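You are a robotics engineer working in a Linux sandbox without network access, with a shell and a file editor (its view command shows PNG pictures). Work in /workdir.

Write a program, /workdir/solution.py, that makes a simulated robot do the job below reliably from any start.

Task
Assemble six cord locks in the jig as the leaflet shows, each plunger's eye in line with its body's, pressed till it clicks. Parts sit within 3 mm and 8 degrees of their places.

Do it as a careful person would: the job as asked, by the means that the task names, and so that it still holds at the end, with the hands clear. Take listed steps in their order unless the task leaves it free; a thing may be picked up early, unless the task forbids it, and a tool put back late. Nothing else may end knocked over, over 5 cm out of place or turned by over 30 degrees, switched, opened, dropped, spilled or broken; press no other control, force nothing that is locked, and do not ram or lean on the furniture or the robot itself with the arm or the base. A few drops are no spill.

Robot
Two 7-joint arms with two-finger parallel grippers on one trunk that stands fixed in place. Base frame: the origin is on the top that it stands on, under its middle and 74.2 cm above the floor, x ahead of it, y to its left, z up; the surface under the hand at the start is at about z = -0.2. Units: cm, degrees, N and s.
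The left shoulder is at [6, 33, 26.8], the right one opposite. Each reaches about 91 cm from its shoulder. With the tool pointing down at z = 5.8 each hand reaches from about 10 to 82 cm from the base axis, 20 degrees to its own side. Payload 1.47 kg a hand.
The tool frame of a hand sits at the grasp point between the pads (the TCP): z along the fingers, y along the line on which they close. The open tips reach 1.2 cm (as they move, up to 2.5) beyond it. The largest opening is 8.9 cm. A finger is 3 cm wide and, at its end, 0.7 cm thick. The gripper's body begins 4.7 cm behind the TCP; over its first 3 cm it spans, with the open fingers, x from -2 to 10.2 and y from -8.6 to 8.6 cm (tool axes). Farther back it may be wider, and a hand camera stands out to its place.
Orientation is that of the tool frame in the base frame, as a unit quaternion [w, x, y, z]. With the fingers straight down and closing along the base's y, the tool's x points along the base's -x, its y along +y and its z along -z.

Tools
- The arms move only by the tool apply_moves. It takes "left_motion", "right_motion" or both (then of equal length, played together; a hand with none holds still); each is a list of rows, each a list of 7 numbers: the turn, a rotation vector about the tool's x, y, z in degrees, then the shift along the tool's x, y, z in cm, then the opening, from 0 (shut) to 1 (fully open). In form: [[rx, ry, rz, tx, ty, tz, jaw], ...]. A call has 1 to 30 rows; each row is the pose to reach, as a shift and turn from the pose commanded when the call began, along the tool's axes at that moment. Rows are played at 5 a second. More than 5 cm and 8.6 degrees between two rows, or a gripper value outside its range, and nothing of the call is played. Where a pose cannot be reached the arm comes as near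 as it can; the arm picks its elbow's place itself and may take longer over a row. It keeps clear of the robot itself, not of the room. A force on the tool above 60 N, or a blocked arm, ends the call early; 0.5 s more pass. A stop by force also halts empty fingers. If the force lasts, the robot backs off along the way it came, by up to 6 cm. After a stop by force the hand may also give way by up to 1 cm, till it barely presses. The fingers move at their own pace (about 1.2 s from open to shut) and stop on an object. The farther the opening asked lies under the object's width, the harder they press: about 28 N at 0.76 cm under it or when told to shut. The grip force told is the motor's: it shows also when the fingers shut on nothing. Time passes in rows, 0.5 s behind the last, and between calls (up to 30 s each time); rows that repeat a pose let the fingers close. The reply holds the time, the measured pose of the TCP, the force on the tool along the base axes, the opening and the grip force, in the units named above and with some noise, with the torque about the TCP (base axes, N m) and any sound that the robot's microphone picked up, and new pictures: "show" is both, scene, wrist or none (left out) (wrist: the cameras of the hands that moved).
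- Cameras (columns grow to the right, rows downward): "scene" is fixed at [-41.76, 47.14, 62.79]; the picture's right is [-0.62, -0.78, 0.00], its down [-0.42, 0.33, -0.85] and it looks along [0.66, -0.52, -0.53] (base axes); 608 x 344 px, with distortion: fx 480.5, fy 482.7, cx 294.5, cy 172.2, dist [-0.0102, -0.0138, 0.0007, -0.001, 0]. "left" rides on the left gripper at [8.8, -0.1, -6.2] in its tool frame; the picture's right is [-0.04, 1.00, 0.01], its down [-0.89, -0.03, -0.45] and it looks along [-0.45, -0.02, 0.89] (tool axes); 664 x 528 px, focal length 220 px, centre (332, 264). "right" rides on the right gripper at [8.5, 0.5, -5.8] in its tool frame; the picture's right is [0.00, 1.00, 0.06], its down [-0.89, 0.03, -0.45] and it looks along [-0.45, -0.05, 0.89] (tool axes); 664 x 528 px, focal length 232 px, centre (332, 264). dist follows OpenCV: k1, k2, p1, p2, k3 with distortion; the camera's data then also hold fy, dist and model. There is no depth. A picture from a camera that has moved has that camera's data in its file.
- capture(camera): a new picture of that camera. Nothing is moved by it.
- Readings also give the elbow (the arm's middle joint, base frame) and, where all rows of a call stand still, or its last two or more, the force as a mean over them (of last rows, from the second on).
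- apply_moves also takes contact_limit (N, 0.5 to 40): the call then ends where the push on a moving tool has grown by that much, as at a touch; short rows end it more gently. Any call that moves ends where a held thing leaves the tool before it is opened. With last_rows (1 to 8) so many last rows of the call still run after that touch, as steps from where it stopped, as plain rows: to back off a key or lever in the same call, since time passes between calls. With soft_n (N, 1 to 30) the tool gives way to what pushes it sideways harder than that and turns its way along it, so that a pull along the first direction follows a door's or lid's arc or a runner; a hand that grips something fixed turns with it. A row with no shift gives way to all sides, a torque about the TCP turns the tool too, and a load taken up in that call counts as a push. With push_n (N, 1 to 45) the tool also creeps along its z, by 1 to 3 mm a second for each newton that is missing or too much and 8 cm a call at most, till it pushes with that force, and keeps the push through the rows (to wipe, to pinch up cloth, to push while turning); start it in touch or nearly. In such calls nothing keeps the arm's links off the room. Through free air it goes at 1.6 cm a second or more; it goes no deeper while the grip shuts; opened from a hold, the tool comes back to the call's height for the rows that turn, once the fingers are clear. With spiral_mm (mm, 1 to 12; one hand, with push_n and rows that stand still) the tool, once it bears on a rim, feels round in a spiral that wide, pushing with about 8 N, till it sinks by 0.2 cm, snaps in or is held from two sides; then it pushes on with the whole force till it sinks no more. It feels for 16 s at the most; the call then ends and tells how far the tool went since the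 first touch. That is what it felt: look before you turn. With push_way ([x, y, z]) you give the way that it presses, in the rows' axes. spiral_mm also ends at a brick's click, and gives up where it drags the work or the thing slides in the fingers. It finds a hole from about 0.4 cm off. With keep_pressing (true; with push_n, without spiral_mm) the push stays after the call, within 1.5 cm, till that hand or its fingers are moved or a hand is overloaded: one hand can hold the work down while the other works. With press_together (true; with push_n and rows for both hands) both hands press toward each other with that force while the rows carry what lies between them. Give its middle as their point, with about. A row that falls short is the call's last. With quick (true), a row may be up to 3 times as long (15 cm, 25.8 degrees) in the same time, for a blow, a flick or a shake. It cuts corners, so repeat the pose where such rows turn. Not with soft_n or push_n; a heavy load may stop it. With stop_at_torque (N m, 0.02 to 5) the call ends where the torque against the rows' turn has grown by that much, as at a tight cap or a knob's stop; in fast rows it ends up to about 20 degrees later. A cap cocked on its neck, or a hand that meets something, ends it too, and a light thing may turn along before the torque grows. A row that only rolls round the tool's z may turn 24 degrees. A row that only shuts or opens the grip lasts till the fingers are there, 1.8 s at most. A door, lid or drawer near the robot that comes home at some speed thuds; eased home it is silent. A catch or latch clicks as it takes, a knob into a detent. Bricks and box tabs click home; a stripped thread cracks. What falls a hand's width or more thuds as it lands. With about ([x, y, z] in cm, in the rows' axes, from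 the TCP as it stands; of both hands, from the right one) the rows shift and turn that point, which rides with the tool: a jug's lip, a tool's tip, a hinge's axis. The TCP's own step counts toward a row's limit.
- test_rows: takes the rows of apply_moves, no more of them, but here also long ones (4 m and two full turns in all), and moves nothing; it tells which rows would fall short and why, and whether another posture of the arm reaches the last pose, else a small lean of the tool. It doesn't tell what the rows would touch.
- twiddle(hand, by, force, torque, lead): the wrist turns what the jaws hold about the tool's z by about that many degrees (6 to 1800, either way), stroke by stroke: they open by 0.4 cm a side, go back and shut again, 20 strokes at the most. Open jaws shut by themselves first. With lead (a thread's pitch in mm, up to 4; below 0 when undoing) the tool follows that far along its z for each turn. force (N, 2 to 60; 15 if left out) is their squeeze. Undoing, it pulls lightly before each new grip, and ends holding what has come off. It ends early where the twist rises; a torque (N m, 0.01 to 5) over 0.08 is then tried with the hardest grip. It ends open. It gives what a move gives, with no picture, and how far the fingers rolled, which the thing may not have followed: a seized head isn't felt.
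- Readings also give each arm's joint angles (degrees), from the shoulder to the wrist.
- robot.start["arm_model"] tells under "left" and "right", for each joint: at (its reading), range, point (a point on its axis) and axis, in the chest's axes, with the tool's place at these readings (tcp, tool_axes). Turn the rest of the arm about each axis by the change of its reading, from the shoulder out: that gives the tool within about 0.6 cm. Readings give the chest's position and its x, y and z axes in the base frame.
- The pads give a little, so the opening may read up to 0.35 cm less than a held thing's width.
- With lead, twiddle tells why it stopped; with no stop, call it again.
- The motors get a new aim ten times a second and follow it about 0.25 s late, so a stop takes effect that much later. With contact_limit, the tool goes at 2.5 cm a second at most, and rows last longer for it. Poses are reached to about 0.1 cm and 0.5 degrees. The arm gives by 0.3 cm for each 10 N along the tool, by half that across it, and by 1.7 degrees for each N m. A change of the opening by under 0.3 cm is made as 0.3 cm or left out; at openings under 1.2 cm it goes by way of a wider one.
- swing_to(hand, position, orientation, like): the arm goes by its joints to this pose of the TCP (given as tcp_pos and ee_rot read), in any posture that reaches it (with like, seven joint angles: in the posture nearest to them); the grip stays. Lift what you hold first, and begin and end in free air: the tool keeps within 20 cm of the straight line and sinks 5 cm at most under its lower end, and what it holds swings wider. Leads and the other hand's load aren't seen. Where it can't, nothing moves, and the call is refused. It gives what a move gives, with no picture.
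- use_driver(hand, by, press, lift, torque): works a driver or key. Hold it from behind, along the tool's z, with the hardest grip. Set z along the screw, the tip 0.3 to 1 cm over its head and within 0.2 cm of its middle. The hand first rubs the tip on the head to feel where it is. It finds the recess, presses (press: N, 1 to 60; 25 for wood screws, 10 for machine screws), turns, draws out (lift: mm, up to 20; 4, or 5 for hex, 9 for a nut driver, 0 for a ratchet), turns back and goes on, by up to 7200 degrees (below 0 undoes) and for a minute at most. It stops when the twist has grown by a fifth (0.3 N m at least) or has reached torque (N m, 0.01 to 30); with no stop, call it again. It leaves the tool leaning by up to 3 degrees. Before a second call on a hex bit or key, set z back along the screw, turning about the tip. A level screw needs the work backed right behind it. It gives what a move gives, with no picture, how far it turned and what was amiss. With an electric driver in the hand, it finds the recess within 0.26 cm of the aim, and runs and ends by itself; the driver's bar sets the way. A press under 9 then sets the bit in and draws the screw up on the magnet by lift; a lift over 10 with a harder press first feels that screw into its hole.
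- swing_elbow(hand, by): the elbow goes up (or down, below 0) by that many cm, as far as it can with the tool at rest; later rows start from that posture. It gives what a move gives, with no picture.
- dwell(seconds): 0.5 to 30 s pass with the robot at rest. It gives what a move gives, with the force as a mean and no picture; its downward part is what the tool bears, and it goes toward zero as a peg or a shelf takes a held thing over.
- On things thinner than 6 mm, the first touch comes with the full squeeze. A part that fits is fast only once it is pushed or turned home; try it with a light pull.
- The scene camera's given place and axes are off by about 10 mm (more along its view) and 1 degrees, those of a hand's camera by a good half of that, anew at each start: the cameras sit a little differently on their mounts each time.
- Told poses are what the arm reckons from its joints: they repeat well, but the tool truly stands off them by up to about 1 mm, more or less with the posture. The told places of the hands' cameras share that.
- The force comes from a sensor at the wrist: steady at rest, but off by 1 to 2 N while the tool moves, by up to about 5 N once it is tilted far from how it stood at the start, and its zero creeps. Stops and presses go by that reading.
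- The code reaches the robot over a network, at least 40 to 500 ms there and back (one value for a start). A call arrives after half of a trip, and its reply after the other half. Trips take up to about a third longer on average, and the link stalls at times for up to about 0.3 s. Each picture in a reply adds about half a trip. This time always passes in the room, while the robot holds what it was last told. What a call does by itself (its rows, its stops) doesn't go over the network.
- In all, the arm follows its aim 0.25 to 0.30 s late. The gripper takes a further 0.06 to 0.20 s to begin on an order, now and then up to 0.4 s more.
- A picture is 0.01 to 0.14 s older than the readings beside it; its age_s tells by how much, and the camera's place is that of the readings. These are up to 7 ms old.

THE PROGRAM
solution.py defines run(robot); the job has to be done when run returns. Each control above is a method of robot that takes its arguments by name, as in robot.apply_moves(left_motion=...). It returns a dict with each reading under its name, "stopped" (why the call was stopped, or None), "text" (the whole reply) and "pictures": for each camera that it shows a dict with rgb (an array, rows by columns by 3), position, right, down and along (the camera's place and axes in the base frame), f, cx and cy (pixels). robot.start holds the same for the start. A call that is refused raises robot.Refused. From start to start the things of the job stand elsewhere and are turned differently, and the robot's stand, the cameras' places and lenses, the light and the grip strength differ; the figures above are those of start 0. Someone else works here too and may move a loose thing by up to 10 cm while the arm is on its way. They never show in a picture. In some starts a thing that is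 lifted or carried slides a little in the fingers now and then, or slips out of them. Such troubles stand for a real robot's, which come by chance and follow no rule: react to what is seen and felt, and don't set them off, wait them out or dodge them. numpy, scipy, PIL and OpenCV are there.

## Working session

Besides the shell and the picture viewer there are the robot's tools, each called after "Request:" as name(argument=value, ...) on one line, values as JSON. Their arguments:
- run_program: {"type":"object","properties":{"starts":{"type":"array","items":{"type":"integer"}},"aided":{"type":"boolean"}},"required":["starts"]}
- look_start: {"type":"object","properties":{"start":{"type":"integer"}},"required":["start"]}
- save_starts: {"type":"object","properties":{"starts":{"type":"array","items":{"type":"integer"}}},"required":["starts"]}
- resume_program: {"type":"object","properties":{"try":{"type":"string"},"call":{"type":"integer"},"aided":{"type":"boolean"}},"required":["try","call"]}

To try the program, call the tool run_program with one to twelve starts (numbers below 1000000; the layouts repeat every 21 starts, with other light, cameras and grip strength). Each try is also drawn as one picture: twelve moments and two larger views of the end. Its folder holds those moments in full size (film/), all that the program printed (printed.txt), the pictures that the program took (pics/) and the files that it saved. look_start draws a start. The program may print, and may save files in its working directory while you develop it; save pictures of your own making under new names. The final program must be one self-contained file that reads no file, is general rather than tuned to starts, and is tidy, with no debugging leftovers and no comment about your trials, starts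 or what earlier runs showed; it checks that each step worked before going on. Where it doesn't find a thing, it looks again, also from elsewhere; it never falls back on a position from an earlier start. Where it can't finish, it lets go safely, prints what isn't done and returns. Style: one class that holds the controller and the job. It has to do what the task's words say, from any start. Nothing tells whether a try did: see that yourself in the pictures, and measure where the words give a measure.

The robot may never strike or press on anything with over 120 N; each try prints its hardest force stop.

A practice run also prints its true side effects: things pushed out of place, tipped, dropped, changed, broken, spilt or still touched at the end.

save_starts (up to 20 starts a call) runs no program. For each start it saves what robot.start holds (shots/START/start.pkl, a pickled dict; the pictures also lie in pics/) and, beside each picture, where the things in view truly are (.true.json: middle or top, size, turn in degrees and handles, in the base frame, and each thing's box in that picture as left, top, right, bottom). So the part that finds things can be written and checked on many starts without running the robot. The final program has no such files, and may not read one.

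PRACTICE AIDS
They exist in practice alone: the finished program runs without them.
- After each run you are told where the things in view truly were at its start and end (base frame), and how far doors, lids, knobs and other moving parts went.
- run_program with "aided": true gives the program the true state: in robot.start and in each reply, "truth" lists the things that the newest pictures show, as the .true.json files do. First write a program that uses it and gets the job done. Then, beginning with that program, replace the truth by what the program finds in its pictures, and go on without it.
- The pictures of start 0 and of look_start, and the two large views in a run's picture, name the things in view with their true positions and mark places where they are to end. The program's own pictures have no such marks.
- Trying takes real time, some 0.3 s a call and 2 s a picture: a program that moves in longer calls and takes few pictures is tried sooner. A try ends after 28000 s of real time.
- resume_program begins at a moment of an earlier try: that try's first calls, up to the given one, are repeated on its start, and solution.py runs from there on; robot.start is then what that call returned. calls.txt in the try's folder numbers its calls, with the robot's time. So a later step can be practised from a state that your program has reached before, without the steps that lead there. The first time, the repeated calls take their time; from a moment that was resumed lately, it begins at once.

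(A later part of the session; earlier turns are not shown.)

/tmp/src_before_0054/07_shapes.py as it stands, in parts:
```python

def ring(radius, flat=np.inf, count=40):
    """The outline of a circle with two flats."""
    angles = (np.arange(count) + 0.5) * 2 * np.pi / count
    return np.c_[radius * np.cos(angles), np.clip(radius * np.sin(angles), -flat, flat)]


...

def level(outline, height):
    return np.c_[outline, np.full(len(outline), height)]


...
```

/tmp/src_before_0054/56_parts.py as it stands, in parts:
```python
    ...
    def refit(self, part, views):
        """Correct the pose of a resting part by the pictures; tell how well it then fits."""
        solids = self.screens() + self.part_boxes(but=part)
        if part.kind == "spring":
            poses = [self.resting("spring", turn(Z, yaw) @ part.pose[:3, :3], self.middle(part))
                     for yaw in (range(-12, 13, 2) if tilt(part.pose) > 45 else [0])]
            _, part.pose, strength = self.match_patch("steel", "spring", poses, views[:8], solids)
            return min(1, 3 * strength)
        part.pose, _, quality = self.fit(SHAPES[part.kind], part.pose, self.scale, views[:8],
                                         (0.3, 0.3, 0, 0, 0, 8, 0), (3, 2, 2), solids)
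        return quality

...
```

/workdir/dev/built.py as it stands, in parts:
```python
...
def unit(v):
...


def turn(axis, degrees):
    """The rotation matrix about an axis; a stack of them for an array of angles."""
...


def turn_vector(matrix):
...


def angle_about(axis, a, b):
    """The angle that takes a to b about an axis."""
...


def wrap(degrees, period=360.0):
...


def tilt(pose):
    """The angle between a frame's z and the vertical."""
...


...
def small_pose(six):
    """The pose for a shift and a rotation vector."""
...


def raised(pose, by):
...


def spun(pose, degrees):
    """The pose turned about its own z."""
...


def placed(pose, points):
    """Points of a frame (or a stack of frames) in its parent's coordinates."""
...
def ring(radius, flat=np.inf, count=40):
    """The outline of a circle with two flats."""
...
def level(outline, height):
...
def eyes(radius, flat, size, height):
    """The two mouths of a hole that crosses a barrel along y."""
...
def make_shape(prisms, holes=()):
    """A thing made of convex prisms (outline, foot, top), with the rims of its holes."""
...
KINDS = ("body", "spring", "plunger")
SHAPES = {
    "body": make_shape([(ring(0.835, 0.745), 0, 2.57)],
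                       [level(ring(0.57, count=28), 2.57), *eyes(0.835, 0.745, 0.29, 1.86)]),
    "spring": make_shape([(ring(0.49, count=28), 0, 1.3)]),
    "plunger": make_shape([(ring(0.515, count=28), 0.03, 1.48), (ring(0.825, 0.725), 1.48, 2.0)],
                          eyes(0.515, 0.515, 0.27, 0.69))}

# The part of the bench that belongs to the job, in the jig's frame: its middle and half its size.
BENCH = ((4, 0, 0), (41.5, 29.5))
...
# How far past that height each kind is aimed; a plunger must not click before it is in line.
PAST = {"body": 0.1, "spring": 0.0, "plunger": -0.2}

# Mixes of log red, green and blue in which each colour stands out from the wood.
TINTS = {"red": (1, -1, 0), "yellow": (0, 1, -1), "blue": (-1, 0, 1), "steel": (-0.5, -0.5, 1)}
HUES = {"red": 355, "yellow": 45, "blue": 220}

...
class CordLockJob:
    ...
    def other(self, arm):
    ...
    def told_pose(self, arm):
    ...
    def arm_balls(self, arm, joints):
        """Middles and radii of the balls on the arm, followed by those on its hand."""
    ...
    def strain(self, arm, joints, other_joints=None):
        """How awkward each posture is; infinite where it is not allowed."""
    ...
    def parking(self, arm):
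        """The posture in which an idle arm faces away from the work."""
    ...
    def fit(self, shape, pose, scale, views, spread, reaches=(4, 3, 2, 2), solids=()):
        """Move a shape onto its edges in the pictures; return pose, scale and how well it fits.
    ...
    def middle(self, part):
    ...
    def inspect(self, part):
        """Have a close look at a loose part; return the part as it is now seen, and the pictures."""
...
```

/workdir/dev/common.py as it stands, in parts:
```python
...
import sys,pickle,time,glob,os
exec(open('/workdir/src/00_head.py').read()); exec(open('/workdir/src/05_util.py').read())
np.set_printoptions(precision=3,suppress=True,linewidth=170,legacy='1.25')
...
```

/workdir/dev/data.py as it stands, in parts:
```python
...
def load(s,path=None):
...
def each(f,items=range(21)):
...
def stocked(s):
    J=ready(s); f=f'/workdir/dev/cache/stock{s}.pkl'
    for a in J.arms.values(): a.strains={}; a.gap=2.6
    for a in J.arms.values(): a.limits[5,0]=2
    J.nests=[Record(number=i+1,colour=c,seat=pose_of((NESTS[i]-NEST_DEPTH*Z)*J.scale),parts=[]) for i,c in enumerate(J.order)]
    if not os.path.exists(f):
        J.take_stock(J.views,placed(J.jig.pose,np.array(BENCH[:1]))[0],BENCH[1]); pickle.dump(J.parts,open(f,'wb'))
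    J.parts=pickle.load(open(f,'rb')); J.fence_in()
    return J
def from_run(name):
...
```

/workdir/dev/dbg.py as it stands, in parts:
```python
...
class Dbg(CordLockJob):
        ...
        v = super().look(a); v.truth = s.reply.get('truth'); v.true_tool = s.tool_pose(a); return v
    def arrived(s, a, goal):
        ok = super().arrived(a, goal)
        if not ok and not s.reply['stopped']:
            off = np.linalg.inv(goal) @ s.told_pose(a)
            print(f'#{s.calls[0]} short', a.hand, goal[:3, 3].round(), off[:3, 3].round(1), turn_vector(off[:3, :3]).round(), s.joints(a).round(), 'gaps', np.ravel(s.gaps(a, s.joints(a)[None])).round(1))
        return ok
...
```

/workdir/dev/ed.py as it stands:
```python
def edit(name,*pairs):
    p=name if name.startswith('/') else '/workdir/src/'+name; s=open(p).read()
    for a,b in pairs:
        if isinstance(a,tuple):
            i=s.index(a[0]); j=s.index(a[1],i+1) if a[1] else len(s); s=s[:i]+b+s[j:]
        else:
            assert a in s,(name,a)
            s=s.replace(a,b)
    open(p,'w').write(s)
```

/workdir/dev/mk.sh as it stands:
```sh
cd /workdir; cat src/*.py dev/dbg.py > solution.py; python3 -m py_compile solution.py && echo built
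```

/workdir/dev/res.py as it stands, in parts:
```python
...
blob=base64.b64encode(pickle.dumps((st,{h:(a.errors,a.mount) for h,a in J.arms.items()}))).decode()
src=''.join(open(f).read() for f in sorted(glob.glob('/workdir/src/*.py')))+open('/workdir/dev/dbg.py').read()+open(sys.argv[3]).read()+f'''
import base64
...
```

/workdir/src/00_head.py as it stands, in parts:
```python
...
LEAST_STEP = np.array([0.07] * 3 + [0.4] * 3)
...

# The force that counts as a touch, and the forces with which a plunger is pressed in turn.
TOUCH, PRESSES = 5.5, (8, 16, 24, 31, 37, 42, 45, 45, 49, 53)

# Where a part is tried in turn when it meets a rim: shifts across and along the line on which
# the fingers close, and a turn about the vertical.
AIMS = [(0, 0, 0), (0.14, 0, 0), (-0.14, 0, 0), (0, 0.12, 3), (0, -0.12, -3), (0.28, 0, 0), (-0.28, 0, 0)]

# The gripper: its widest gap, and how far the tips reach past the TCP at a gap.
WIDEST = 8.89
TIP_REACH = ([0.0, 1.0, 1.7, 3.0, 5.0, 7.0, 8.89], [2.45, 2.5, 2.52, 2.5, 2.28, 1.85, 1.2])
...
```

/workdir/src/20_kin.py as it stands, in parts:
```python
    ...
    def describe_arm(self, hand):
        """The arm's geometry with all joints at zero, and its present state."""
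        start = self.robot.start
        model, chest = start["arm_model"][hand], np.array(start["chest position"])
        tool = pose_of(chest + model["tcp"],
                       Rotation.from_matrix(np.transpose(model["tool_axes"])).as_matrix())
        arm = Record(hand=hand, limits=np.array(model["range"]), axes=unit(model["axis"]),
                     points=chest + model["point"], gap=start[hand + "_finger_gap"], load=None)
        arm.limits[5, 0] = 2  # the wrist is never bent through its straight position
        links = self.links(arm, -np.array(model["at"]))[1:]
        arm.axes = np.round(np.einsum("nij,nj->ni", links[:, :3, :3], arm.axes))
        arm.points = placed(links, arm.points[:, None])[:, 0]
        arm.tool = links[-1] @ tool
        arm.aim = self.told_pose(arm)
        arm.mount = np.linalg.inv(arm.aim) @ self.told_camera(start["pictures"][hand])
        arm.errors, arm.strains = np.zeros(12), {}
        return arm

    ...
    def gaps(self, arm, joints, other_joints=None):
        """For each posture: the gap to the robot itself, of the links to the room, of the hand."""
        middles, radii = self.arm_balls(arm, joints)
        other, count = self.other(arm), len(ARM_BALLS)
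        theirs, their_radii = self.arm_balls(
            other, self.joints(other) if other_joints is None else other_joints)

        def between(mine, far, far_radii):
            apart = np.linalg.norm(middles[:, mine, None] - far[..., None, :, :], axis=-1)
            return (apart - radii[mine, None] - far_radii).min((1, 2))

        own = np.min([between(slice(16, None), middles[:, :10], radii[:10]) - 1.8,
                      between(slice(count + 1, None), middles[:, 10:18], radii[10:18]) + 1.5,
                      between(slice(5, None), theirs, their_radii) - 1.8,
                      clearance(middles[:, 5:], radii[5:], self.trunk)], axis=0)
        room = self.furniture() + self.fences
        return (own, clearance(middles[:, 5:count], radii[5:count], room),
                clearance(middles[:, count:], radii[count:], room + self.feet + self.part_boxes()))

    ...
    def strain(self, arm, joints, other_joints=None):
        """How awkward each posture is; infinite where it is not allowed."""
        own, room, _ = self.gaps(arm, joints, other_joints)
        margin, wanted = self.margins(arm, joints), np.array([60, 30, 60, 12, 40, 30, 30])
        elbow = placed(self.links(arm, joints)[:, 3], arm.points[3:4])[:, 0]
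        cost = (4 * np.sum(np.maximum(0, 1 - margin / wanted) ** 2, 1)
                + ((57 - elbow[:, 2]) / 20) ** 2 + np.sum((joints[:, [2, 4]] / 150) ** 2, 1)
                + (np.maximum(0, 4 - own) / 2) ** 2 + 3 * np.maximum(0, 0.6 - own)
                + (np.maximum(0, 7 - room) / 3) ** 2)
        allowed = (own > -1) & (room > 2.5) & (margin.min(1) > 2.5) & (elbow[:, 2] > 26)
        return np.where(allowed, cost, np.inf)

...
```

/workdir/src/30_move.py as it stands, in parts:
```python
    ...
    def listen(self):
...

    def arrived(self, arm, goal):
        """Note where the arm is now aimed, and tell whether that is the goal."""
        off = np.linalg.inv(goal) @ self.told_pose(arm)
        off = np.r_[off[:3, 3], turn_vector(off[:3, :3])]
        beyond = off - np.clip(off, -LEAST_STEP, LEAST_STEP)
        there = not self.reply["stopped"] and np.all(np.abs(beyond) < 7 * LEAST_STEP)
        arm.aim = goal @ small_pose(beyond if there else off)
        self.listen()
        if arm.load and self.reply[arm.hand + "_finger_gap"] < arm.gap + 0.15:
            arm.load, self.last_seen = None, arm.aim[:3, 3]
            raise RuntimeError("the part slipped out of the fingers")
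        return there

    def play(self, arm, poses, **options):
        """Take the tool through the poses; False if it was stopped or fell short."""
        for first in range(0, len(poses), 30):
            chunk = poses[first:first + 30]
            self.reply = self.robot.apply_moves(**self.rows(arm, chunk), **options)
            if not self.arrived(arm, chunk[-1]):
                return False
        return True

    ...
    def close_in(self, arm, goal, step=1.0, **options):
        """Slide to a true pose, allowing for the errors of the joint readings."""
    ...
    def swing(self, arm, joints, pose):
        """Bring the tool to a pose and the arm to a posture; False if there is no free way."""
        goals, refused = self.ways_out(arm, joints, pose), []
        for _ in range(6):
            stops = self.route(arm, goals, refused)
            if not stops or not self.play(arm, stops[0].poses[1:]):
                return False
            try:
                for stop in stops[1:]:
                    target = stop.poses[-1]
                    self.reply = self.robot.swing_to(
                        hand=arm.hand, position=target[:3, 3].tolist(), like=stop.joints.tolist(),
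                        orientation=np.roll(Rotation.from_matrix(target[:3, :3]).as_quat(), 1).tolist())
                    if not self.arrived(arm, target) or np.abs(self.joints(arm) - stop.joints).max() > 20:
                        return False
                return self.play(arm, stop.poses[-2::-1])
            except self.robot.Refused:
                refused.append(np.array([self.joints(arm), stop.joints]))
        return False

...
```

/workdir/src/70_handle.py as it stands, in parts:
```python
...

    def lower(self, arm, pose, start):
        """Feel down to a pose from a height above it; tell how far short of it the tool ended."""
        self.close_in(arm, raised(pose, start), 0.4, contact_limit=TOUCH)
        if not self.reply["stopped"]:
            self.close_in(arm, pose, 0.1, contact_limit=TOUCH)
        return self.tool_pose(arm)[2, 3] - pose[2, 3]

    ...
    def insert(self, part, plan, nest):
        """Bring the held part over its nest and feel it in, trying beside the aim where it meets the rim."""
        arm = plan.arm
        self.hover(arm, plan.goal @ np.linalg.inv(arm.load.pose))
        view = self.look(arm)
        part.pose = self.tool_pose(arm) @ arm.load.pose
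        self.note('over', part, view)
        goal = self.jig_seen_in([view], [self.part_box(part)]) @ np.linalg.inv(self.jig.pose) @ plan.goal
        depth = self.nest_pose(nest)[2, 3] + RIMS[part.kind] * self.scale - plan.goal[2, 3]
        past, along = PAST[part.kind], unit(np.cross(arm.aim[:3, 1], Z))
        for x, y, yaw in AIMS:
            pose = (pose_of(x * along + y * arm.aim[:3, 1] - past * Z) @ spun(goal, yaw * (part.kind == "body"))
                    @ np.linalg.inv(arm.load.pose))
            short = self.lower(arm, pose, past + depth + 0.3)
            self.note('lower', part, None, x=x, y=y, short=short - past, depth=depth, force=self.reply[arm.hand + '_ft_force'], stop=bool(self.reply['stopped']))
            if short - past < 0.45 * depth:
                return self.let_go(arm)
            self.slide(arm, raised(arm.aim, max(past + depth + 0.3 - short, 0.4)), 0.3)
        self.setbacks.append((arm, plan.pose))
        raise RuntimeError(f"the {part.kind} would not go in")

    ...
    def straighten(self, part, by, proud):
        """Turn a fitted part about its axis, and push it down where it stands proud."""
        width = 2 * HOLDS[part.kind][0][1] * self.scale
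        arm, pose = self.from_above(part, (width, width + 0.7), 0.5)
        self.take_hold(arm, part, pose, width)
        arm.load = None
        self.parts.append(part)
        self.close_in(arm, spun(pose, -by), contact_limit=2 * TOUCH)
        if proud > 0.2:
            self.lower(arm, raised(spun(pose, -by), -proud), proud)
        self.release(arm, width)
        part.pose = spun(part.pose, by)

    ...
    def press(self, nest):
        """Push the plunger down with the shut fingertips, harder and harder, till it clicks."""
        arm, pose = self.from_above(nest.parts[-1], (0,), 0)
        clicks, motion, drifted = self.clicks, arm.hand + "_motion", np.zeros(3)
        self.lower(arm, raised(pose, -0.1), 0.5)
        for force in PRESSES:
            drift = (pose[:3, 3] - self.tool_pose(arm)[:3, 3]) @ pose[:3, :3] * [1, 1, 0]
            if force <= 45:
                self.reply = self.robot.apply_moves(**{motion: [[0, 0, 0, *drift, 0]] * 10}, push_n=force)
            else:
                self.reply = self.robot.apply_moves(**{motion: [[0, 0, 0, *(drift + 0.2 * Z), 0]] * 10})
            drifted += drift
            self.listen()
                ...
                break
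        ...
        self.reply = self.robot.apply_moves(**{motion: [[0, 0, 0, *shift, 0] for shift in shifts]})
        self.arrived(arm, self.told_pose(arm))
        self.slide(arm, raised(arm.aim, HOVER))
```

```bash
cd /workdir && cat > dev/t50.py <<'E'
exec(open('/workdir/dev/data.py').read())
D=pickle.load(open('dev/cache/yaws.pkl','rb')); J=from_run('034_start23')[0]
def poly(r,flat):
    a=np.arcsin(flat/r)*np.linspace(-1,1,7); c=r*np.c_[np.cos(a),np.sin(a)]; c=np.r_[c,-c[:1]]
    h=np.concatenate([np.linspace(p,q,int(np.linalg.norm(q-p)/.16)+1,endpoint=False) for p,q in zip(c,c[1:])]); return np.r_[h,-h]
def shapes(name):
    r,f,top,inner=name
    return {'body':make_shape([(poly(r,f),0,2.57)],[level(ring(.57,count=28),2.57),*eyes(.835,f,.29,1.86)]),
      'plunger':make_shape([(ring(.515,count=28),.03,1.48),(poly(r,f),1.48,top)],eyes(.515,.515,.27,.69)+[level(poly(r,f)*.91,2)]*inner)}
def one(a):
    S=shapes(a[0]); o=str(a); rng=np.random.default_rng(0)
    for key in (('inspect','body'),('exam','body'),('exam','plunger')):
        e=[];P=[];Q=[]
        for d in D:
            if (d.tag,d.kind)!=key: continue
            V=d.views if a[1]=='all' else [max(d.views,key=lambda v:unit(v.pose[:3,3]-d.centre)[2])]
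            sp=((.15,.15,.3,1,1,10,0) if d.tag=='exam' else (.3,.3,0,0,0,8,0)) if a[1]=='all' else (.3,.3,0,0,0,8,.02)
            p,_,q=J.fit(S[d.kind],spun(d.pose,rng.normal(0,3)),d.scale,V,sp,(3,2,2,2,2),d.solids)
            e.append(wrap(angle_about(Z,X,p[:3,0])-d.yaw,180)); P.append(placed(p,SHAPES[d.kind].middle[None]*d.scale)[0]-d.centre); Q.append(q)
        e=np.array(e); P=np.array(P); o+=f' | {e.std():.2f} {np.sort(abs(e))[-2:].round(1)} xy{P[:,:2].std():.3f} z{P[:,2].mean():.2f} q{np.mean(Q):.2f}'
    print(o,flush=True)
each(one,[(s,'all') for s in ((.85,.75,1.93,0),(.85,.75,1.93,1),(.85,.75,1.9,0),(.85,.75,1.96,0),(.84,.74,1.93,0),(.86,.755,1.93,0))]+[((.85,.75,1.93,0),'top')])
E
time python3 dev/t50.py
```

```text
((0.85, 0.75, 1.93, 0), 'all') | 1.97 [7.1 8.3] xy0.036 z-0.04 q0.58 | 0.85 [3.1 3.6] xy0.039 z-0.01 q0.64 | 0.68 [2.5 3.2] xy0.037 z-0.03 q0.73
((0.85, 0.75, 1.93, 1), 'all') | 1.97 [7.1 8.3] xy0.036 z-0.04 q0.58 | 0.85 [3.1 3.6] xy0.039 z-0.01 q0.64 | 0.70 [2.9 3.1] xy0.037 z-0.02 q0.58
((0.85, 0.75, 1.9, 0), 'all') | 1.97 [7.1 8.3] xy0.036 z-0.04 q0.58 | 0.85 [3.1 3.6] xy0.039 z-0.01 q0.64 | 0.67 [2.2 2.7] xy0.038 z-0.01 q0.71
((0.85, 0.75, 1.96, 0), 'all') | 1.97 [7.1 8.3] xy0.036 z-0.04 q0.58 | 0.85 [3.1 3.6] xy0.039 z-0.01 q0.64 | 0.68 [2.4 3.2] xy0.037 z-0.05 q0.72
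((0.84, 0.74, 1.93, 0), 'all') | 1.87 [8.1 8.4] xy0.035 z-0.04 q0.61 | 0.83 [2.4 3.4] xy0.038 z-0.01 q0.65 | 0.72 [2.8 3.9] xy0.040 z-0.03 q0.72
((0.86, 0.755, 1.93, 0), 'all') | 2.27 [9.2 9.4] xy0.036 z-0.04 q0.52 | 1.17 [2.9 8.6] xy0.041 z-0.02 q0.60 | 0.78 [2.3 3.1] xy0.036 z-0.03 q0.68
((0.85, 0.75, 1.93, 0), 'top') | 0.50 [1.3 1.7] xy0.036 z-0.04 q0.72 | 1.38 [4.9 5.3] xy0.036 z-0.02 q0.66 | 0.74 [2.5 3.1] xy0.041 z-0.09 q0.74
real	0m29.835s
user	0m55.843s
sys	0m0.335s
```

```bash
cd /workdir && python3 - <<'E'
exec(open('dev/ed.py').read())
edit('07_shapes.py',
(("def ring(","def level("),'''def ring(radius, flat=np.inf, count=28):
    """The outline of a circle, which may have two flats."""
    angles = (np.arange(count) + 0.5) * 2 * np.pi / count
    return np.c_[radius * np.cos(angles), np.clip(radius * np.sin(angles), -flat, flat)]


def polygon(corners, step):
    """The outline through the corners and their opposites, as points at most a step apart."""
    half = np.concatenate([np.linspace(p, q, int(np.linalg.norm(q - p) / step) + 1, endpoint=False)
                           for p, q in zip(corners, [*corners[1:], -corners[0]])])
    return np.r_[half, -half]


def plate(length, width, cut):
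    """The outline of a rectangle with its corners cut."""
    a, b = length / 2, width / 2
    return polygon(np.array([(a, cut - b), (a, b - cut), (a - cut, b), (cut - a, b)]), 0.4)


def barrel(radius, flat):
    """The outline of a faceted barrel with two flats."""
    angles = np.arcsin(flat / radius) * np.linspace(-1, 1, 7)
    return polygon(radius * np.c_[np.cos(angles), np.sin(angles)], 0.16)


'''),
(("SHAPES = {","# The part of the bench"),'''SHAPES = {
    "body": make_shape([(barrel(0.845, 0.745), 0, 2.57)],
                       [level(ring(0.57), 2.57), *eyes(0.845, 0.745, 0.29, 1.86)]),
    "spring": make_shape([(ring(0.49), 0, 1.3)]),
    "plunger": make_shape([(ring(0.515), 0.03, 1.48), (barrel(0.845, 0.745), 1.48, 1.93)],
                          eyes(0.515, 0.515, 0.27, 0.69))}

'''))
edit('56_parts.py',
("""        part.pose, _, quality = self.fit(SHAPES[part.kind], part.pose, self.scale, views[:8],
                                         (0.3, 0.3, 0, 0, 0, 8, 0), (3, 2, 2), solids)
""","""        end_on = [view for view in views[:4] if abs(unit(view.pose[:3, 3] - part.pose[:3, 3]) @ part.pose[:3, 2]) > 0.95]
        part.pose = self.fit(SHAPES[part.kind], part.pose, self.scale, end_on,
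                             (0.3, 0.3, 0, 0, 0, 8, 0.02), (3, 2, 2, 2), solids)[0]
        part.pose, _, quality = self.fit(SHAPES[part.kind], part.pose, self.scale, views[:8],
                                         (0.3, 0.3, 0, 0, 0, 0 if end_on else 8, 0), (3, 2, 2), solids)
"""))
edit('00_head.py',
(("# The force that counts","# The gripper: its widest"),'''# The force that counts as a touch, and the forces with which a plunger is pressed in turn.
TOUCH, PRESSES = 5.5, (8, 16, 24, 31, 37, 42, 45, 45, 49, 53)

# Where a part is tried in turn when it meets a rim: shifts across and along the line on which
# the fingers close, and a turn about the vertical.
AIMS = [(0, 0, 0), (0.13, 0, 0), (-0.13, 0, 0), (0, 0.13, 0), (0, -0.13, 0), (0.27, 0, 0), (-0.27, 0, 0),
        (0, 0, 7), (0, 0, -7)]

'''))
edit('07_shapes.py',
("""PAST = {"body": 0.1, "spring": 0.0, "plunger": -0.2}
""","""PAST = {"body": 0.1, "spring": 0.0, "plunger": -0.2}

# The force up to which each kind is pushed on its way in.
PUSHES = {"body": 2 * TOUCH, "spring": TOUCH, "plunger": TOUCH}
"""))
edit('70_handle.py',
("def lower(self, arm, pose, start):","def lower(self, arm, pose, start, push=TOUCH):"),
("self.close_in(arm, pose, 0.1, contact_limit=TOUCH)","self.close_in(arm, pose, 0.1, contact_limit=push)"),
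("self.lower(arm, pose, past + depth + 0.3)","self.lower(arm, pose, past + depth + 0.3, PUSHES[part.kind])"),
("self.lower(arm, raised(spun(pose, -by), -proud), proud)","self.lower(arm, raised(spun(pose, -by), -proud), proud, PUSHES[part.kind])"),
("(width, width + 0.7), 0.5)","(width, width + 0.7), 0.45)"))
edit('30_move.py',
(("    def arrived(","        self.listen()"),'''    def arrived(self, arm, way):
        """Note where on its way the arm is now aimed, and tell whether that is the end."""
        told, stopped = self.told_pose(arm), self.reply["stopped"]
        goal = min(way, key=lambda pose: np.linalg.norm(pose - told)) if stopped else way[-1]
        off = np.linalg.inv(goal) @ told
        off = np.r_[off[:3, 3], turn_vector(off[:3, :3])]
        beyond = off - np.clip(off, -LEAST_STEP, LEAST_STEP)
        on_way = np.all(np.abs(beyond) < 7 * LEAST_STEP) and (not stopped or "row's line" in stopped)
        arm.aim = goal @ small_pose(beyond) if on_way else told
'''),
("        return there\n","        return on_way and not stopped\n"),
("self.arrived(arm, chunk[-1])","self.arrived(arm, chunk)"),
("self.arrived(arm, target)","self.arrived(arm, [target])"))
edit('70_handle.py',("self.arrived(arm, self.told_pose(arm))","self.arrived(arm, [self.told_pose(arm)])"))
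edit('/workdir/dev/dbg.py',("""    def arrived(s, a, goal):
        ok = super().arrived(a, goal)""","""    def arrived(s, a, way):
        ok = super().arrived(a, way); goal = way[-1]"""))
E
sh dev/mk.sh; cat > /tmp/a.py <<'E'
exec(open('/workdir/dev/data.py').read())
np.set_printoptions(precision=1, suppress=True, linewidth=200,legacy='1.25')
for r,q in (('034_start21',[72,49,9,75,-8,56,37]),('034_start25',[-121,26,82,163,2,68,-150]),('034_start25',[-128,51,78,162,-22,72,-127]),('034_start25',[-84,5,52,163,24,71,-169])):
    J,K,S=from_run(r); a=J.arms['right']; a.gap=2.4; q=np.array([q],float); m,rad=J.arm_balls(a,q); m=m[0]; o,orad=J.arm_balls(J.other(a),J.parking(J.other(a)))
    D=np.linalg.norm(m[:,None]-m,axis=-1)-rad[:,None]-rad; O=np.linalg.norm(m[:,None]-o,axis=-1)-rad[:,None]-orad
    f=lambda A,i,j:(A.min().round(1),np.add(np.unravel_index(A.argmin(),A.shape),(i,j)))
    print(r,f(D[16:,:10],16,0),f(D[23:,10:18],23,10),f(O[5:],5,0),f(D[12:16,:10],12,0),a.limits[3],J.strain(a,q,J.parking(J.other(a))))
E
python3 /tmp/a.py; sh dev/lg.sh 034_start25 "#887" 2 0;  sh dev/lg.sh 034_start25 "#898 at" 0 2; sh dev/lg.sh 034_start21 "#599 short\|#932 short" 2 5 | grep -v " at "
```

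```text
built
034_start21 (25.8, array([16,  9])) (12.2, array([23, 17])) (3.4, array([24,  3])) (9.3, array([12,  9])) [ -3. 181.] [1.9]
034_start25 (3.5, array([43,  1])) (11.9, array([24, 17])) (49.9, array([ 8, 33])) (3.6, array([14,  7])) [ -3. 181.] [1.8]
034_start25 (3.5, array([43,  1])) (11.5, array([24, 17])) (54.6, array([ 8, 33])) (4.0, array([14,  7])) [ -3. 181.] [2.2]
034_start25 (2.3, array([33,  5])) (12.0, array([24, 17])) (44.4, array([ 9, 33])) (4.4, array([12,  9])) [ -3. 181.] [5.8]
#882 1900s inspect red plunger [ 16.4 -27 0.1] err [ 0.03 -0.01 -0.07] tilt 82/81 dyaw -0.0 q=0.5 spot=1.0
#882 1900s plan red plunger [ 16.4 -27 0.1] right cost 5.1 lean 60/22 camz 0.9 open 0.9 load [-0.48 -0 3.62]
#887 !! apply_moves stopped in row 5 (right hand): the arm was blocked (arm near the robot's body); the commanded pose is now the measured one None
#898 at fit_part>pick_up>hover
#924 2000s inspect red plunger [ 16.4 -27 0.1] err [ 0.03 -0.02 -0.07] tilt 82/81 dyaw -0.6 q=0.48 spot=1.0
#924 2000s aside red plunger [ 16.4 -27 0.1] left cost 3.9 lean 15/15 camz -0.3 open 0.9 load [ 1.26 -0.95 2.37]
#595 1306s aside red plunger [18.1 30.6 0.4] right cost 3.7 lean 0/0 camz 0.0 open 0.9 load [-2.18 0.41 2.35]
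#597 1313s hover red plunger [18.1 30.6 0.4] err [ 0.04 0.03 -0.02] tilt 82/81 dyaw 0.2 q=0.53 moved=0.08
#599 short right [19 32 3] [-0.1 -0 -2.2] [ 0 0 -0] [72 49 9 75 -8 56 37] gaps [ 1 10.8 1.3]
Mishap: the fingers met something on their way down
#620 1353s inspect red plunger [ 19.2 -12.5 0.4] err [-5.48 2.36 0.04] tilt 78/81 dyaw 1.8 q=0.02 spot=0.0
Mishap: the plunger is not where it was
--
#924 1893s aside red plunger [18.1 30.6 0.4] right cost 3.9 lean 0/0 camz 0.0 open 0.9 load [ 2.18 -0.41 2.35]
#930 1907s hover red plunger [18.1 30.6 0.4] err [ 0.03 -0.01 -0.02] tilt 82/81 dyaw -0.8 q=0.47 moved=0.05
#932 short right [19 32 3] [ 0 -0 -1.9] [ 0 -0 0] [ 74 49 6 75 -6 56 -143] gaps [ 1.1 10.7 1.1]
Mishap: the fingers met something on their way down
#951 1944s inspect red plunger [18.1 30.6 0.4] err [ 0.05 0.01 -0.02] tilt 82/81 dyaw -0.6 q=0.5 spot=1.0
#951 1944s aside red plunger [18.1 30.6 0.4] left cost 3.9 lean 30/30 camz -0.5 open 0.9 load [1.29 0.99 2.36]
#957 1964s hover red plunger [18.1 30.6 0.4] err [ 0.05 0.01 -0.02] tilt 82/81 dyaw -0.6 q=0.69 moved=0.15Traceback (most recent call last):
  File "<stdin>", line 2, in <module>
  File "<string>", line 5, in edit
ValueError: substring not found
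```

```bash
cd /workdir && python3 - <<'E'
exec(open('dev/ed.py').read())
edit('07_shapes.py',
(("def ring(","def level("),'''def ring(radius, flat=np.inf, count=28):
    """The outline of a circle, which may have two flats."""
    angles = (np.arange(count) + 0.5) * 2 * np.pi / count
    return np.c_[radius * np.cos(angles), np.clip(radius * np.sin(angles), -flat, flat)]


def polygon(corners, step):
    """The outline through the corners and their opposites, as points at most a step apart."""
    half = np.concatenate([np.linspace(p, q, int(np.linalg.norm(q - p) / step) + 1, endpoint=False)
                           for p, q in zip(corners, [*corners[1:], -corners[0]])])
    return np.r_[half, -half]


def plate(length, width, cut):
    """The outline of a rectangle with its corners cut."""
    a, b = length / 2, width / 2
    return polygon(np.array([(a, cut - b), (a, b - cut), (a - cut, b), (cut - a, b)]), 0.4)


def barrel(radius, flat):
    """The outline of a faceted barrel with two flats."""
    angles = np.arcsin(flat / radius) * np.linspace(-1, 1, 7)
    return polygon(radius * np.c_[np.cos(angles), np.sin(angles)], 0.16)


'''))
edit('08_things.py',
(("SHAPES = {","# The part of the bench"),'''SHAPES = {
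    "body": make_shape([(barrel(0.845, 0.745), 0, 2.57)],
                       [level(ring(0.57), 2.57), *eyes(0.845, 0.745, 0.29, 1.86)]),
    "spring": make_shape([(ring(0.49), 0, 1.3)]),
    "plunger": make_shape([(ring(0.515), 0.03, 1.48), (barrel(0.845, 0.745), 1.48, 1.93)],
                          eyes(0.515, 0.515, 0.27, 0.69))}

'''),
("""PAST = {"body": 0.1, "spring": 0.0, "plunger": -0.2}
""","""PAST = {"body": 0.1, "spring": 0.0, "plunger": -0.2}

# The force up to which each kind is pushed on its way in.
PUSHES = {"body": 2 * TOUCH, "spring": TOUCH, "plunger": TOUCH}
"""))
edit('56_parts.py',
("""        part.pose, _, quality = self.fit(SHAPES[part.kind], part.pose, self.scale, views[:8],
                                         (0.3, 0.3, 0, 0, 0, 8, 0), (3, 2, 2), solids)
""","""        shape, (axis, foot) = SHAPES[part.kind], part.pose[:3, 2:].T
        end_on = [view for view in views[:4] if unit(view.pose[:3, 3] - foot) @ axis > 0.95 and axis[2] > 0.9]
        part.pose = self.fit(shape, part.pose, self.scale, end_on, (0.3, 0.3, 0, 0, 0, 8, 0.02),
                             (3, 2, 2, 2), solids)[0]
        part.pose, _, quality = self.fit(shape, part.pose, self.scale, views[:8],
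                                         (0.3, 0.3, 0, 0, 0, 0 if end_on else 8, 0), (3, 2, 2), solids)
"""))
edit('00_head.py',
(("AIMS = [","# The gripper: its widest"),'''AIMS = [(0, 0, 0), (0.13, 0, 0), (-0.13, 0, 0), (0, 0.13, 0), (0, -0.13, 0), (0.27, 0, 0), (-0.27, 0, 0),
        (0, 0, 7), (0, 0, -7)]

'''))
edit('70_handle.py',
("def lower(self, arm, pose, start):","def lower(self, arm, pose, start, push=TOUCH):"),
("self.close_in(arm, pose, 0.1, contact_limit=TOUCH)","self.close_in(arm, pose, 0.1, contact_limit=push)"),
("self.lower(arm, pose, past + depth + 0.3)","self.lower(arm, pose, past + depth + 0.3, PUSHES[part.kind])"),
("self.lower(arm, raised(spun(pose, -by), -proud), proud)","self.lower(arm, raised(spun(pose, -by), -proud), proud, PUSHES[part.kind])"),
("(width, width + 0.7), 0.5)","(width, width + 0.7), 0.45)"),
("self.arrived(arm, self.told_pose(arm))","self.arrived(arm, [self.told_pose(arm)])"))
edit('30_move.py',
(("    def arrived(","        self.listen()"),'''    def arrived(self, arm, way):
        """Note where on its way the arm is now aimed, and tell whether that is the end."""
        told, stopped = self.told_pose(arm), self.reply["stopped"]
        goal = min(way, key=lambda pose: np.linalg.norm(pose - told)) if stopped else way[-1]
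        off = np.linalg.inv(goal) @ told
        off = np.r_[off[:3, 3], turn_vector(off[:3, :3])]
        beyond = off - np.clip(off, -LEAST_STEP, LEAST_STEP)
        on_way = np.all(np.abs(beyond) < 7 * LEAST_STEP) and (not stopped or "row's line" in stopped)
        arm.aim = goal @ small_pose(beyond) if on_way else told
'''),
("        return there\n","        return on_way and not stopped\n"),
("self.arrived(arm, chunk[-1])","self.arrived(arm, chunk)"),
("self.arrived(arm, target)","self.arrived(arm, [target])"))
edit('20_kin.py',
("""        arm.limits[5, 0] = 2  # the wrist""","""        arm.limits[3, 1] = 163  # beyond this the forearm meets the upper arm
        arm.limits[5, 0] = 2  # the wrist"""),
("theirs, their_radii) - 1.8","theirs, their_radii) - 2.8"),
("np.array([60, 30, 60, 12, 40, 30, 30])","np.array([60, 30, 60, 10, 40, 30, 30])"))
edit('/workdir/dev/dbg.py',("""    def arrived(s, a, goal):
        ok = super().arrived(a, goal)""","""    def arrived(s, a, way):
        ok = super().arrived(a, way); goal = way[-1]"""))
edit('/workdir/dev/data.py',("a.limits[5,0]=2","a.limits[5,0]=2; a.limits[3,1]=163"))
E
sh dev/mk.sh; cat > /tmp/a.py <<'E'
exec(open('/workdir/dev/data.py').read())
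np.set_printoptions(precision=0, suppress=True, linewidth=200,legacy='1.25')
ok=[]
for r in sorted(os.listdir('runs')):
  if r[:3] in('032','034'):
    J,K,S=from_run(r); last=None
    for s in S:
        a=J.arms[s.hand]; a.gap=s.gap; q=np.linspace(s.start,s.k['like'],40); g=J.gaps(a,q,s.other)[0]
        if not s.why: ok.append((q[:,3].max(),g.min()))
        elif last!=s.call: print(r[:3],r[9:],s.call,s.hand[0],q[0],q[-1],f'{g.min():.1f} {g[0]:.1f} {g[-1]:.1f}',s.why[:0]); last=s.call; why=s.why
print(np.round(np.percentile(ok,[0,1,5,99,100],axis=0),1).tolist(),why)
E
python3 /tmp/a.py | sed 's/\. / /g; s/  */ /g'; grep -n "def \|^[a-z]" dev/t39.py dev/t36.py | cut -c1-160
```

```text
built
032 12 373 l [ 75 -40 2 130 1 90 30.] [79 47 -2 66 2 67 32.] -2.4 12.2 -2.4 
032 12 374 l [ 74 -37 2 118 1 99 30.] [79 47 -2 66 2 67 32.] -2.4 11.6 -2.4 
032 12 375 l [ 75 -32 2 104 1 108 31.] [79 47 -2 66 2 67 32.] -2.4 10.9 -2.4 
032 12 376 l [ 71 -28 -7 97 -3 111 18.] [79 47 -2 66 2 67 32.] -2.4 10.9 -2.4 
032 12 377 l [ 57 -40 2 130 1 90 17.] [79 47 -2 66 2 67 32.] -2.4 12.4 -2.4 
032 16 144 l [ 145 -28 -24 57 -20 147 -169.] [ 69 3 32 99 -14 70 -126.] -2.5 2.2 -2.5 
032 20 753 r [145 21 -86 138 6 85 156.] [ 98 21 -18 122 -46 44 -59.] 5.7 10.6 5.7 
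032 20 754 r [131 26 -78 128 6 88 149.] [ 98 21 -18 122 -46 44 -59.] 5.7 13.3 5.7 
032 20 755 r [142 21 -91 124 1 97 150.] [ 98 21 -18 122 -46 44 -59.] 5.7 12.5 5.7 
032 20 756 r [ 150 21 -101 118 -1 107 148.] [ 98 21 -18 122 -46 44 -59.] 5.6 11.3 5.7 
032 20 757 r [141 21 -97 101 -4 120 142.] [ 98 21 -18 122 -46 44 -59.] 5.5 9.5 5.7 
032 20 758 r [136 20 -95 90 -7 129 139.] [ 98 21 -18 122 -46 44 -59.] 5.4 8.3 5.7 
032 20 759 r [124 22 -88 76 -10 138 132.] [123 27 -45 124 -30 37 -70.] 5.3 7.4 5.7 
032 20 760 r [113 26 -82 67 -10 142 126.] [123 27 -45 124 -30 37 -70.] 5.2 7.2 5.7 
032 20 761 r [ 89 35 -75 38 -13 156 107.] [123 27 -45 124 -30 37 -70.] 4.7 4.7 5.7 
032 7 779 r [109 28 -72 143 13 74 152.] [ 39 7 -5 126 17 81 21.] 10.1 10.1 12.9 
034 21 222 r [ 96 -40 3 130 2 90 90.] [ 67 4 34 108 -2 68 86.] -3.5 5.0 -3.5 
034 21 796 l [ -13 29 68 133 -18 84 -158.] [ 8 -1 21 129 20 84 26.] 7.5 7.5 12.6 
034 23 562 r [ 88 21 -35 127 -17 72 149.] [ 84 11 -11 136 -65 34 -59.] 5.1 14.3 5.1 
034 25 671 r [ 67 20 -88 162 -31 52 146.] [ 16 -15 -1 131 3 93 6.] 10.5 10.9 12.5 
034 25 672 r [ 120 33 -102 146 6 91 144.] [ 16 -15 -1 131 3 93 6.] 6.6 6.7 12.5 
034 25 673 r [101 41 -78 100 22 123 155.] [ 16 -0 -1 144 3 66 4.] 7.7 7.7 13.9 
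034 25 783 r [ 107 -48 -93 162 -145 19 86.] [ 14 7 -10 136 -2 73 -4.] 6.9 6.9 13.7 
034 25 784 r [ 94 -45 -84 166 -141 13 82.] [ 14 -7 -9 125 -3 98 -3.] 5.1 5.1 12.3 
034 25 785 r [ 83 -42 -74 168 -135 7 80.] [ 14 7 -10 136 -2 73 -4.] 4.5 4.5 13.7 
[[85.9, -5.2], [95.0, 1.6], [114.7, 3.1], [172.3, 13.9], [176.2, 14.3]] it found no way there; nothing moved
dev/t39.py:1:exec(open('/workdir/dev/data.py').read())
dev/t39.py:2:np.set_printoptions(precision=2, suppress=True, linewidth=200)
dev/t39.py:3:def one(run):
dev/t39.py:14:each(one,sys.argv[1:])
dev/t36.py:1:exec(open('/workdir/dev/data.py').read())
dev/t36.py:2:np.set_printoptions(precision=2, suppress=True, linewidth=200)
dev/t36.py:4:b=J.plan_setting_aside(p,J.nests[3]); print(b and (b.cost,b.grip.cost))
dev/t36.py:6:for kind,lean in (('body',90),('body',180),('plunger',180)):
```

```bash
cd /workdir && python3 - <<'E'
exec(open('dev/ed.py').read())
edit('20_kin.py',
("""        arm.limits[3, 1] = 163  # beyond this the forearm meets the upper arm
""",""),
("np.array([60, 30, 60, 10, 40, 30, 30])","np.array([60, 30, 60, 12, 40, 30, 30])"))
edit('/workdir/dev/data.py',("; a.limits[3,1]=163",""))
E
sh dev/mk.sh; cat > dev/t39.py <<'E'
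# replay the close inspections of runs
exec(open('/workdir/dev/data.py').read())
np.set_printoptions(precision=2, suppress=True, linewidth=200,legacy='1.25')
def one(run):
    J,K,S=from_run(run); out=[]
    for (tag,call),g in itertools.groupby(K,key=lambda k:(k.tag,k.call)):
        g=list(g); k=g[0]
        if tag!='inspect' or not k.truth: continue
        p=Record(kind=k.kind,colour=k.colour,pose=k.pose.copy(),nest=None); u=k.truth
        true=np.linalg.norm(J.middle(p)-u['centre'])<.6
        J.parts=k.parts+[p]; J.views_of=lambda p:[x.view for x in g]
        try: p,_=J.inspect(p)
        except RuntimeError:
            if true: print(run,call,k.kind,'LOST')
            continue
        tl=tilt(p.pose); yaw=angle_about(Z,X,p.pose[:3,0]) if tl<45 else angle_about(Z,-Y,p.pose[:3,2])
        e=J.middle(p)-u['centre']; dy=0 if p.kind=='spring' and tl<45 else wrap(yaw-u['yaw'],180)
        if not true or abs(dy)>3.5 or abs(e[:2]).max()>.17: print(run,call,k.kind,true,e,round(dy,1),round(tl),u['tilt'],round(p.quality,2))
        else: out.append((p.kind,*e[:2],dy,p.quality))
    return out
R=sum(each(one,[r for r in sorted(os.listdir('runs')) if r[:3] in sys.argv[1:]]),[])
for kind in ('body','spring','plunger'):
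    A=np.array([r[1:] for r in R if r[0]==kind]); print(kind,len(A),A.std(0),A[:,3].mean().round(2),np.sort(A[:,3])[:4])
E
time python3 dev/t39.py 032 034
```

```text
built
032_start13 315 spring True [-0.05 -0.02 -0.02] -4.0 90 90 1
032_start13 337 spring True [ 0.04 -0.02 -0.02] 5.0 90 90 1
body 98 [0.03 0.04 0.53 0.06] 0.59 [0.39 0.42 0.46 0.46]
spring 94 [0.03 0.04 0.   0.04] 0.99 [0.67 0.79 0.91 0.99]
plunger 111 [0.05 0.05 0.54 0.07] 0.52 [0.4 0.4 0.4 0.4]
real	1m50.611s
user	3m18.010s
sys	0m14.402s
```

```bash
cd /workdir && rm dev/cache/stock*.pkl && time timeout 575 python3 dev/t28.py
```

```text
1 18 q0.86 19s b010010 s114111 p44335 p5[27. 29.] None>3.5
0 18 q0.86 28s b011100 s122111 p33446 p1[25. 37.] None>4.0
2 18 q1.00 25s b011110 s212122 p4544 p1[45. -0.] None>5.3 | p3[34. 23.] None>3.9
3 18 q1.00 23s b001000 s111112 p44484 p6[43.  7.] None>4.1
4 18 q1.00 31s b105100 s122322 p7547 p2[ 23. -51.] 11.2>3.9 | p3[ 44. -12.] None>5.1
5 18 q0.79 26s b001103 s11111 p443346 s5[ 24. -17.] 11.5>9.3
6 18 q1.00 27s b010000 s431713 p5563 FALSE spring 1.00 | p2[33. 14.] None>5.7 | p4[31. 26.] 9.4>4.6
7 18 q1.00 31s b100000 s122221 p5447 p4[29.  6.] None>4.9 | p5[15. 19.] None>4.3
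9 18 q1.00 17s b000100 s111114 p44333 p5[41. 29.] None>4.0
8 18 q1.00 23s b200000 s121211 p9433 p1[18.  2.] None>3.0 | p5[26. 19.] None>3.0
11 18 q1.00 25s b000503 s311121 p474 p3[ 19. -18.] None>4.0 | p4[47.  6.] None>4.1 | p6[31. 21.] None>5.4
10 18 q1.00 29s b100000 s112111 p4464 p2[19. 31.] None>4.0 | p5[21. 10.] None>3.7
12 18 q1.00 37s b12010 s21311 p45423 b1[15. -2.] None>inf | s6[ 10. -26.] 14.0>1.4 | p4[ 24. -14.] None>4.7
13 18 q1.00 34s b010000 s14111 p546 s3[28.  2.] None>9.1 | p2[ 38. -20.] None>3.7 | p3[14. 12.] None>3.7 | p6[39.  3.] None>3.6
14 18 q0.92 20s b000000 s211112 p83473 p5[ 37. -13.] None>5.9
15 18 q0.99 22s b010000 s222222 p547746 
16 18 q1.00 26s b122300 s114137 p544 p1[46. 12.] None>3.4 | p2[ 9. 15.] None>4.0 | p3[25. 27.] None>4.0
17 18 q0.86 28s b000001 s111111 p4 p1[49.  1.] None>3.1 | p2[ 19. -30.] None>3.3 | p3[19. -0.] None>3.0 | p4[ 19. -24.] None>3.0 | p6[22. -5.] None>4.2
18 18 q0.81 28s b100003 s222211 p444686 
19 18 q1.00 24s b001000 s111111 p5343 p4[34. -0.] 9.4>4.9 | p5[23. 13.] None>3.4
real	9m35.010s
user	0m0.366s
sys	0m0.103s
```

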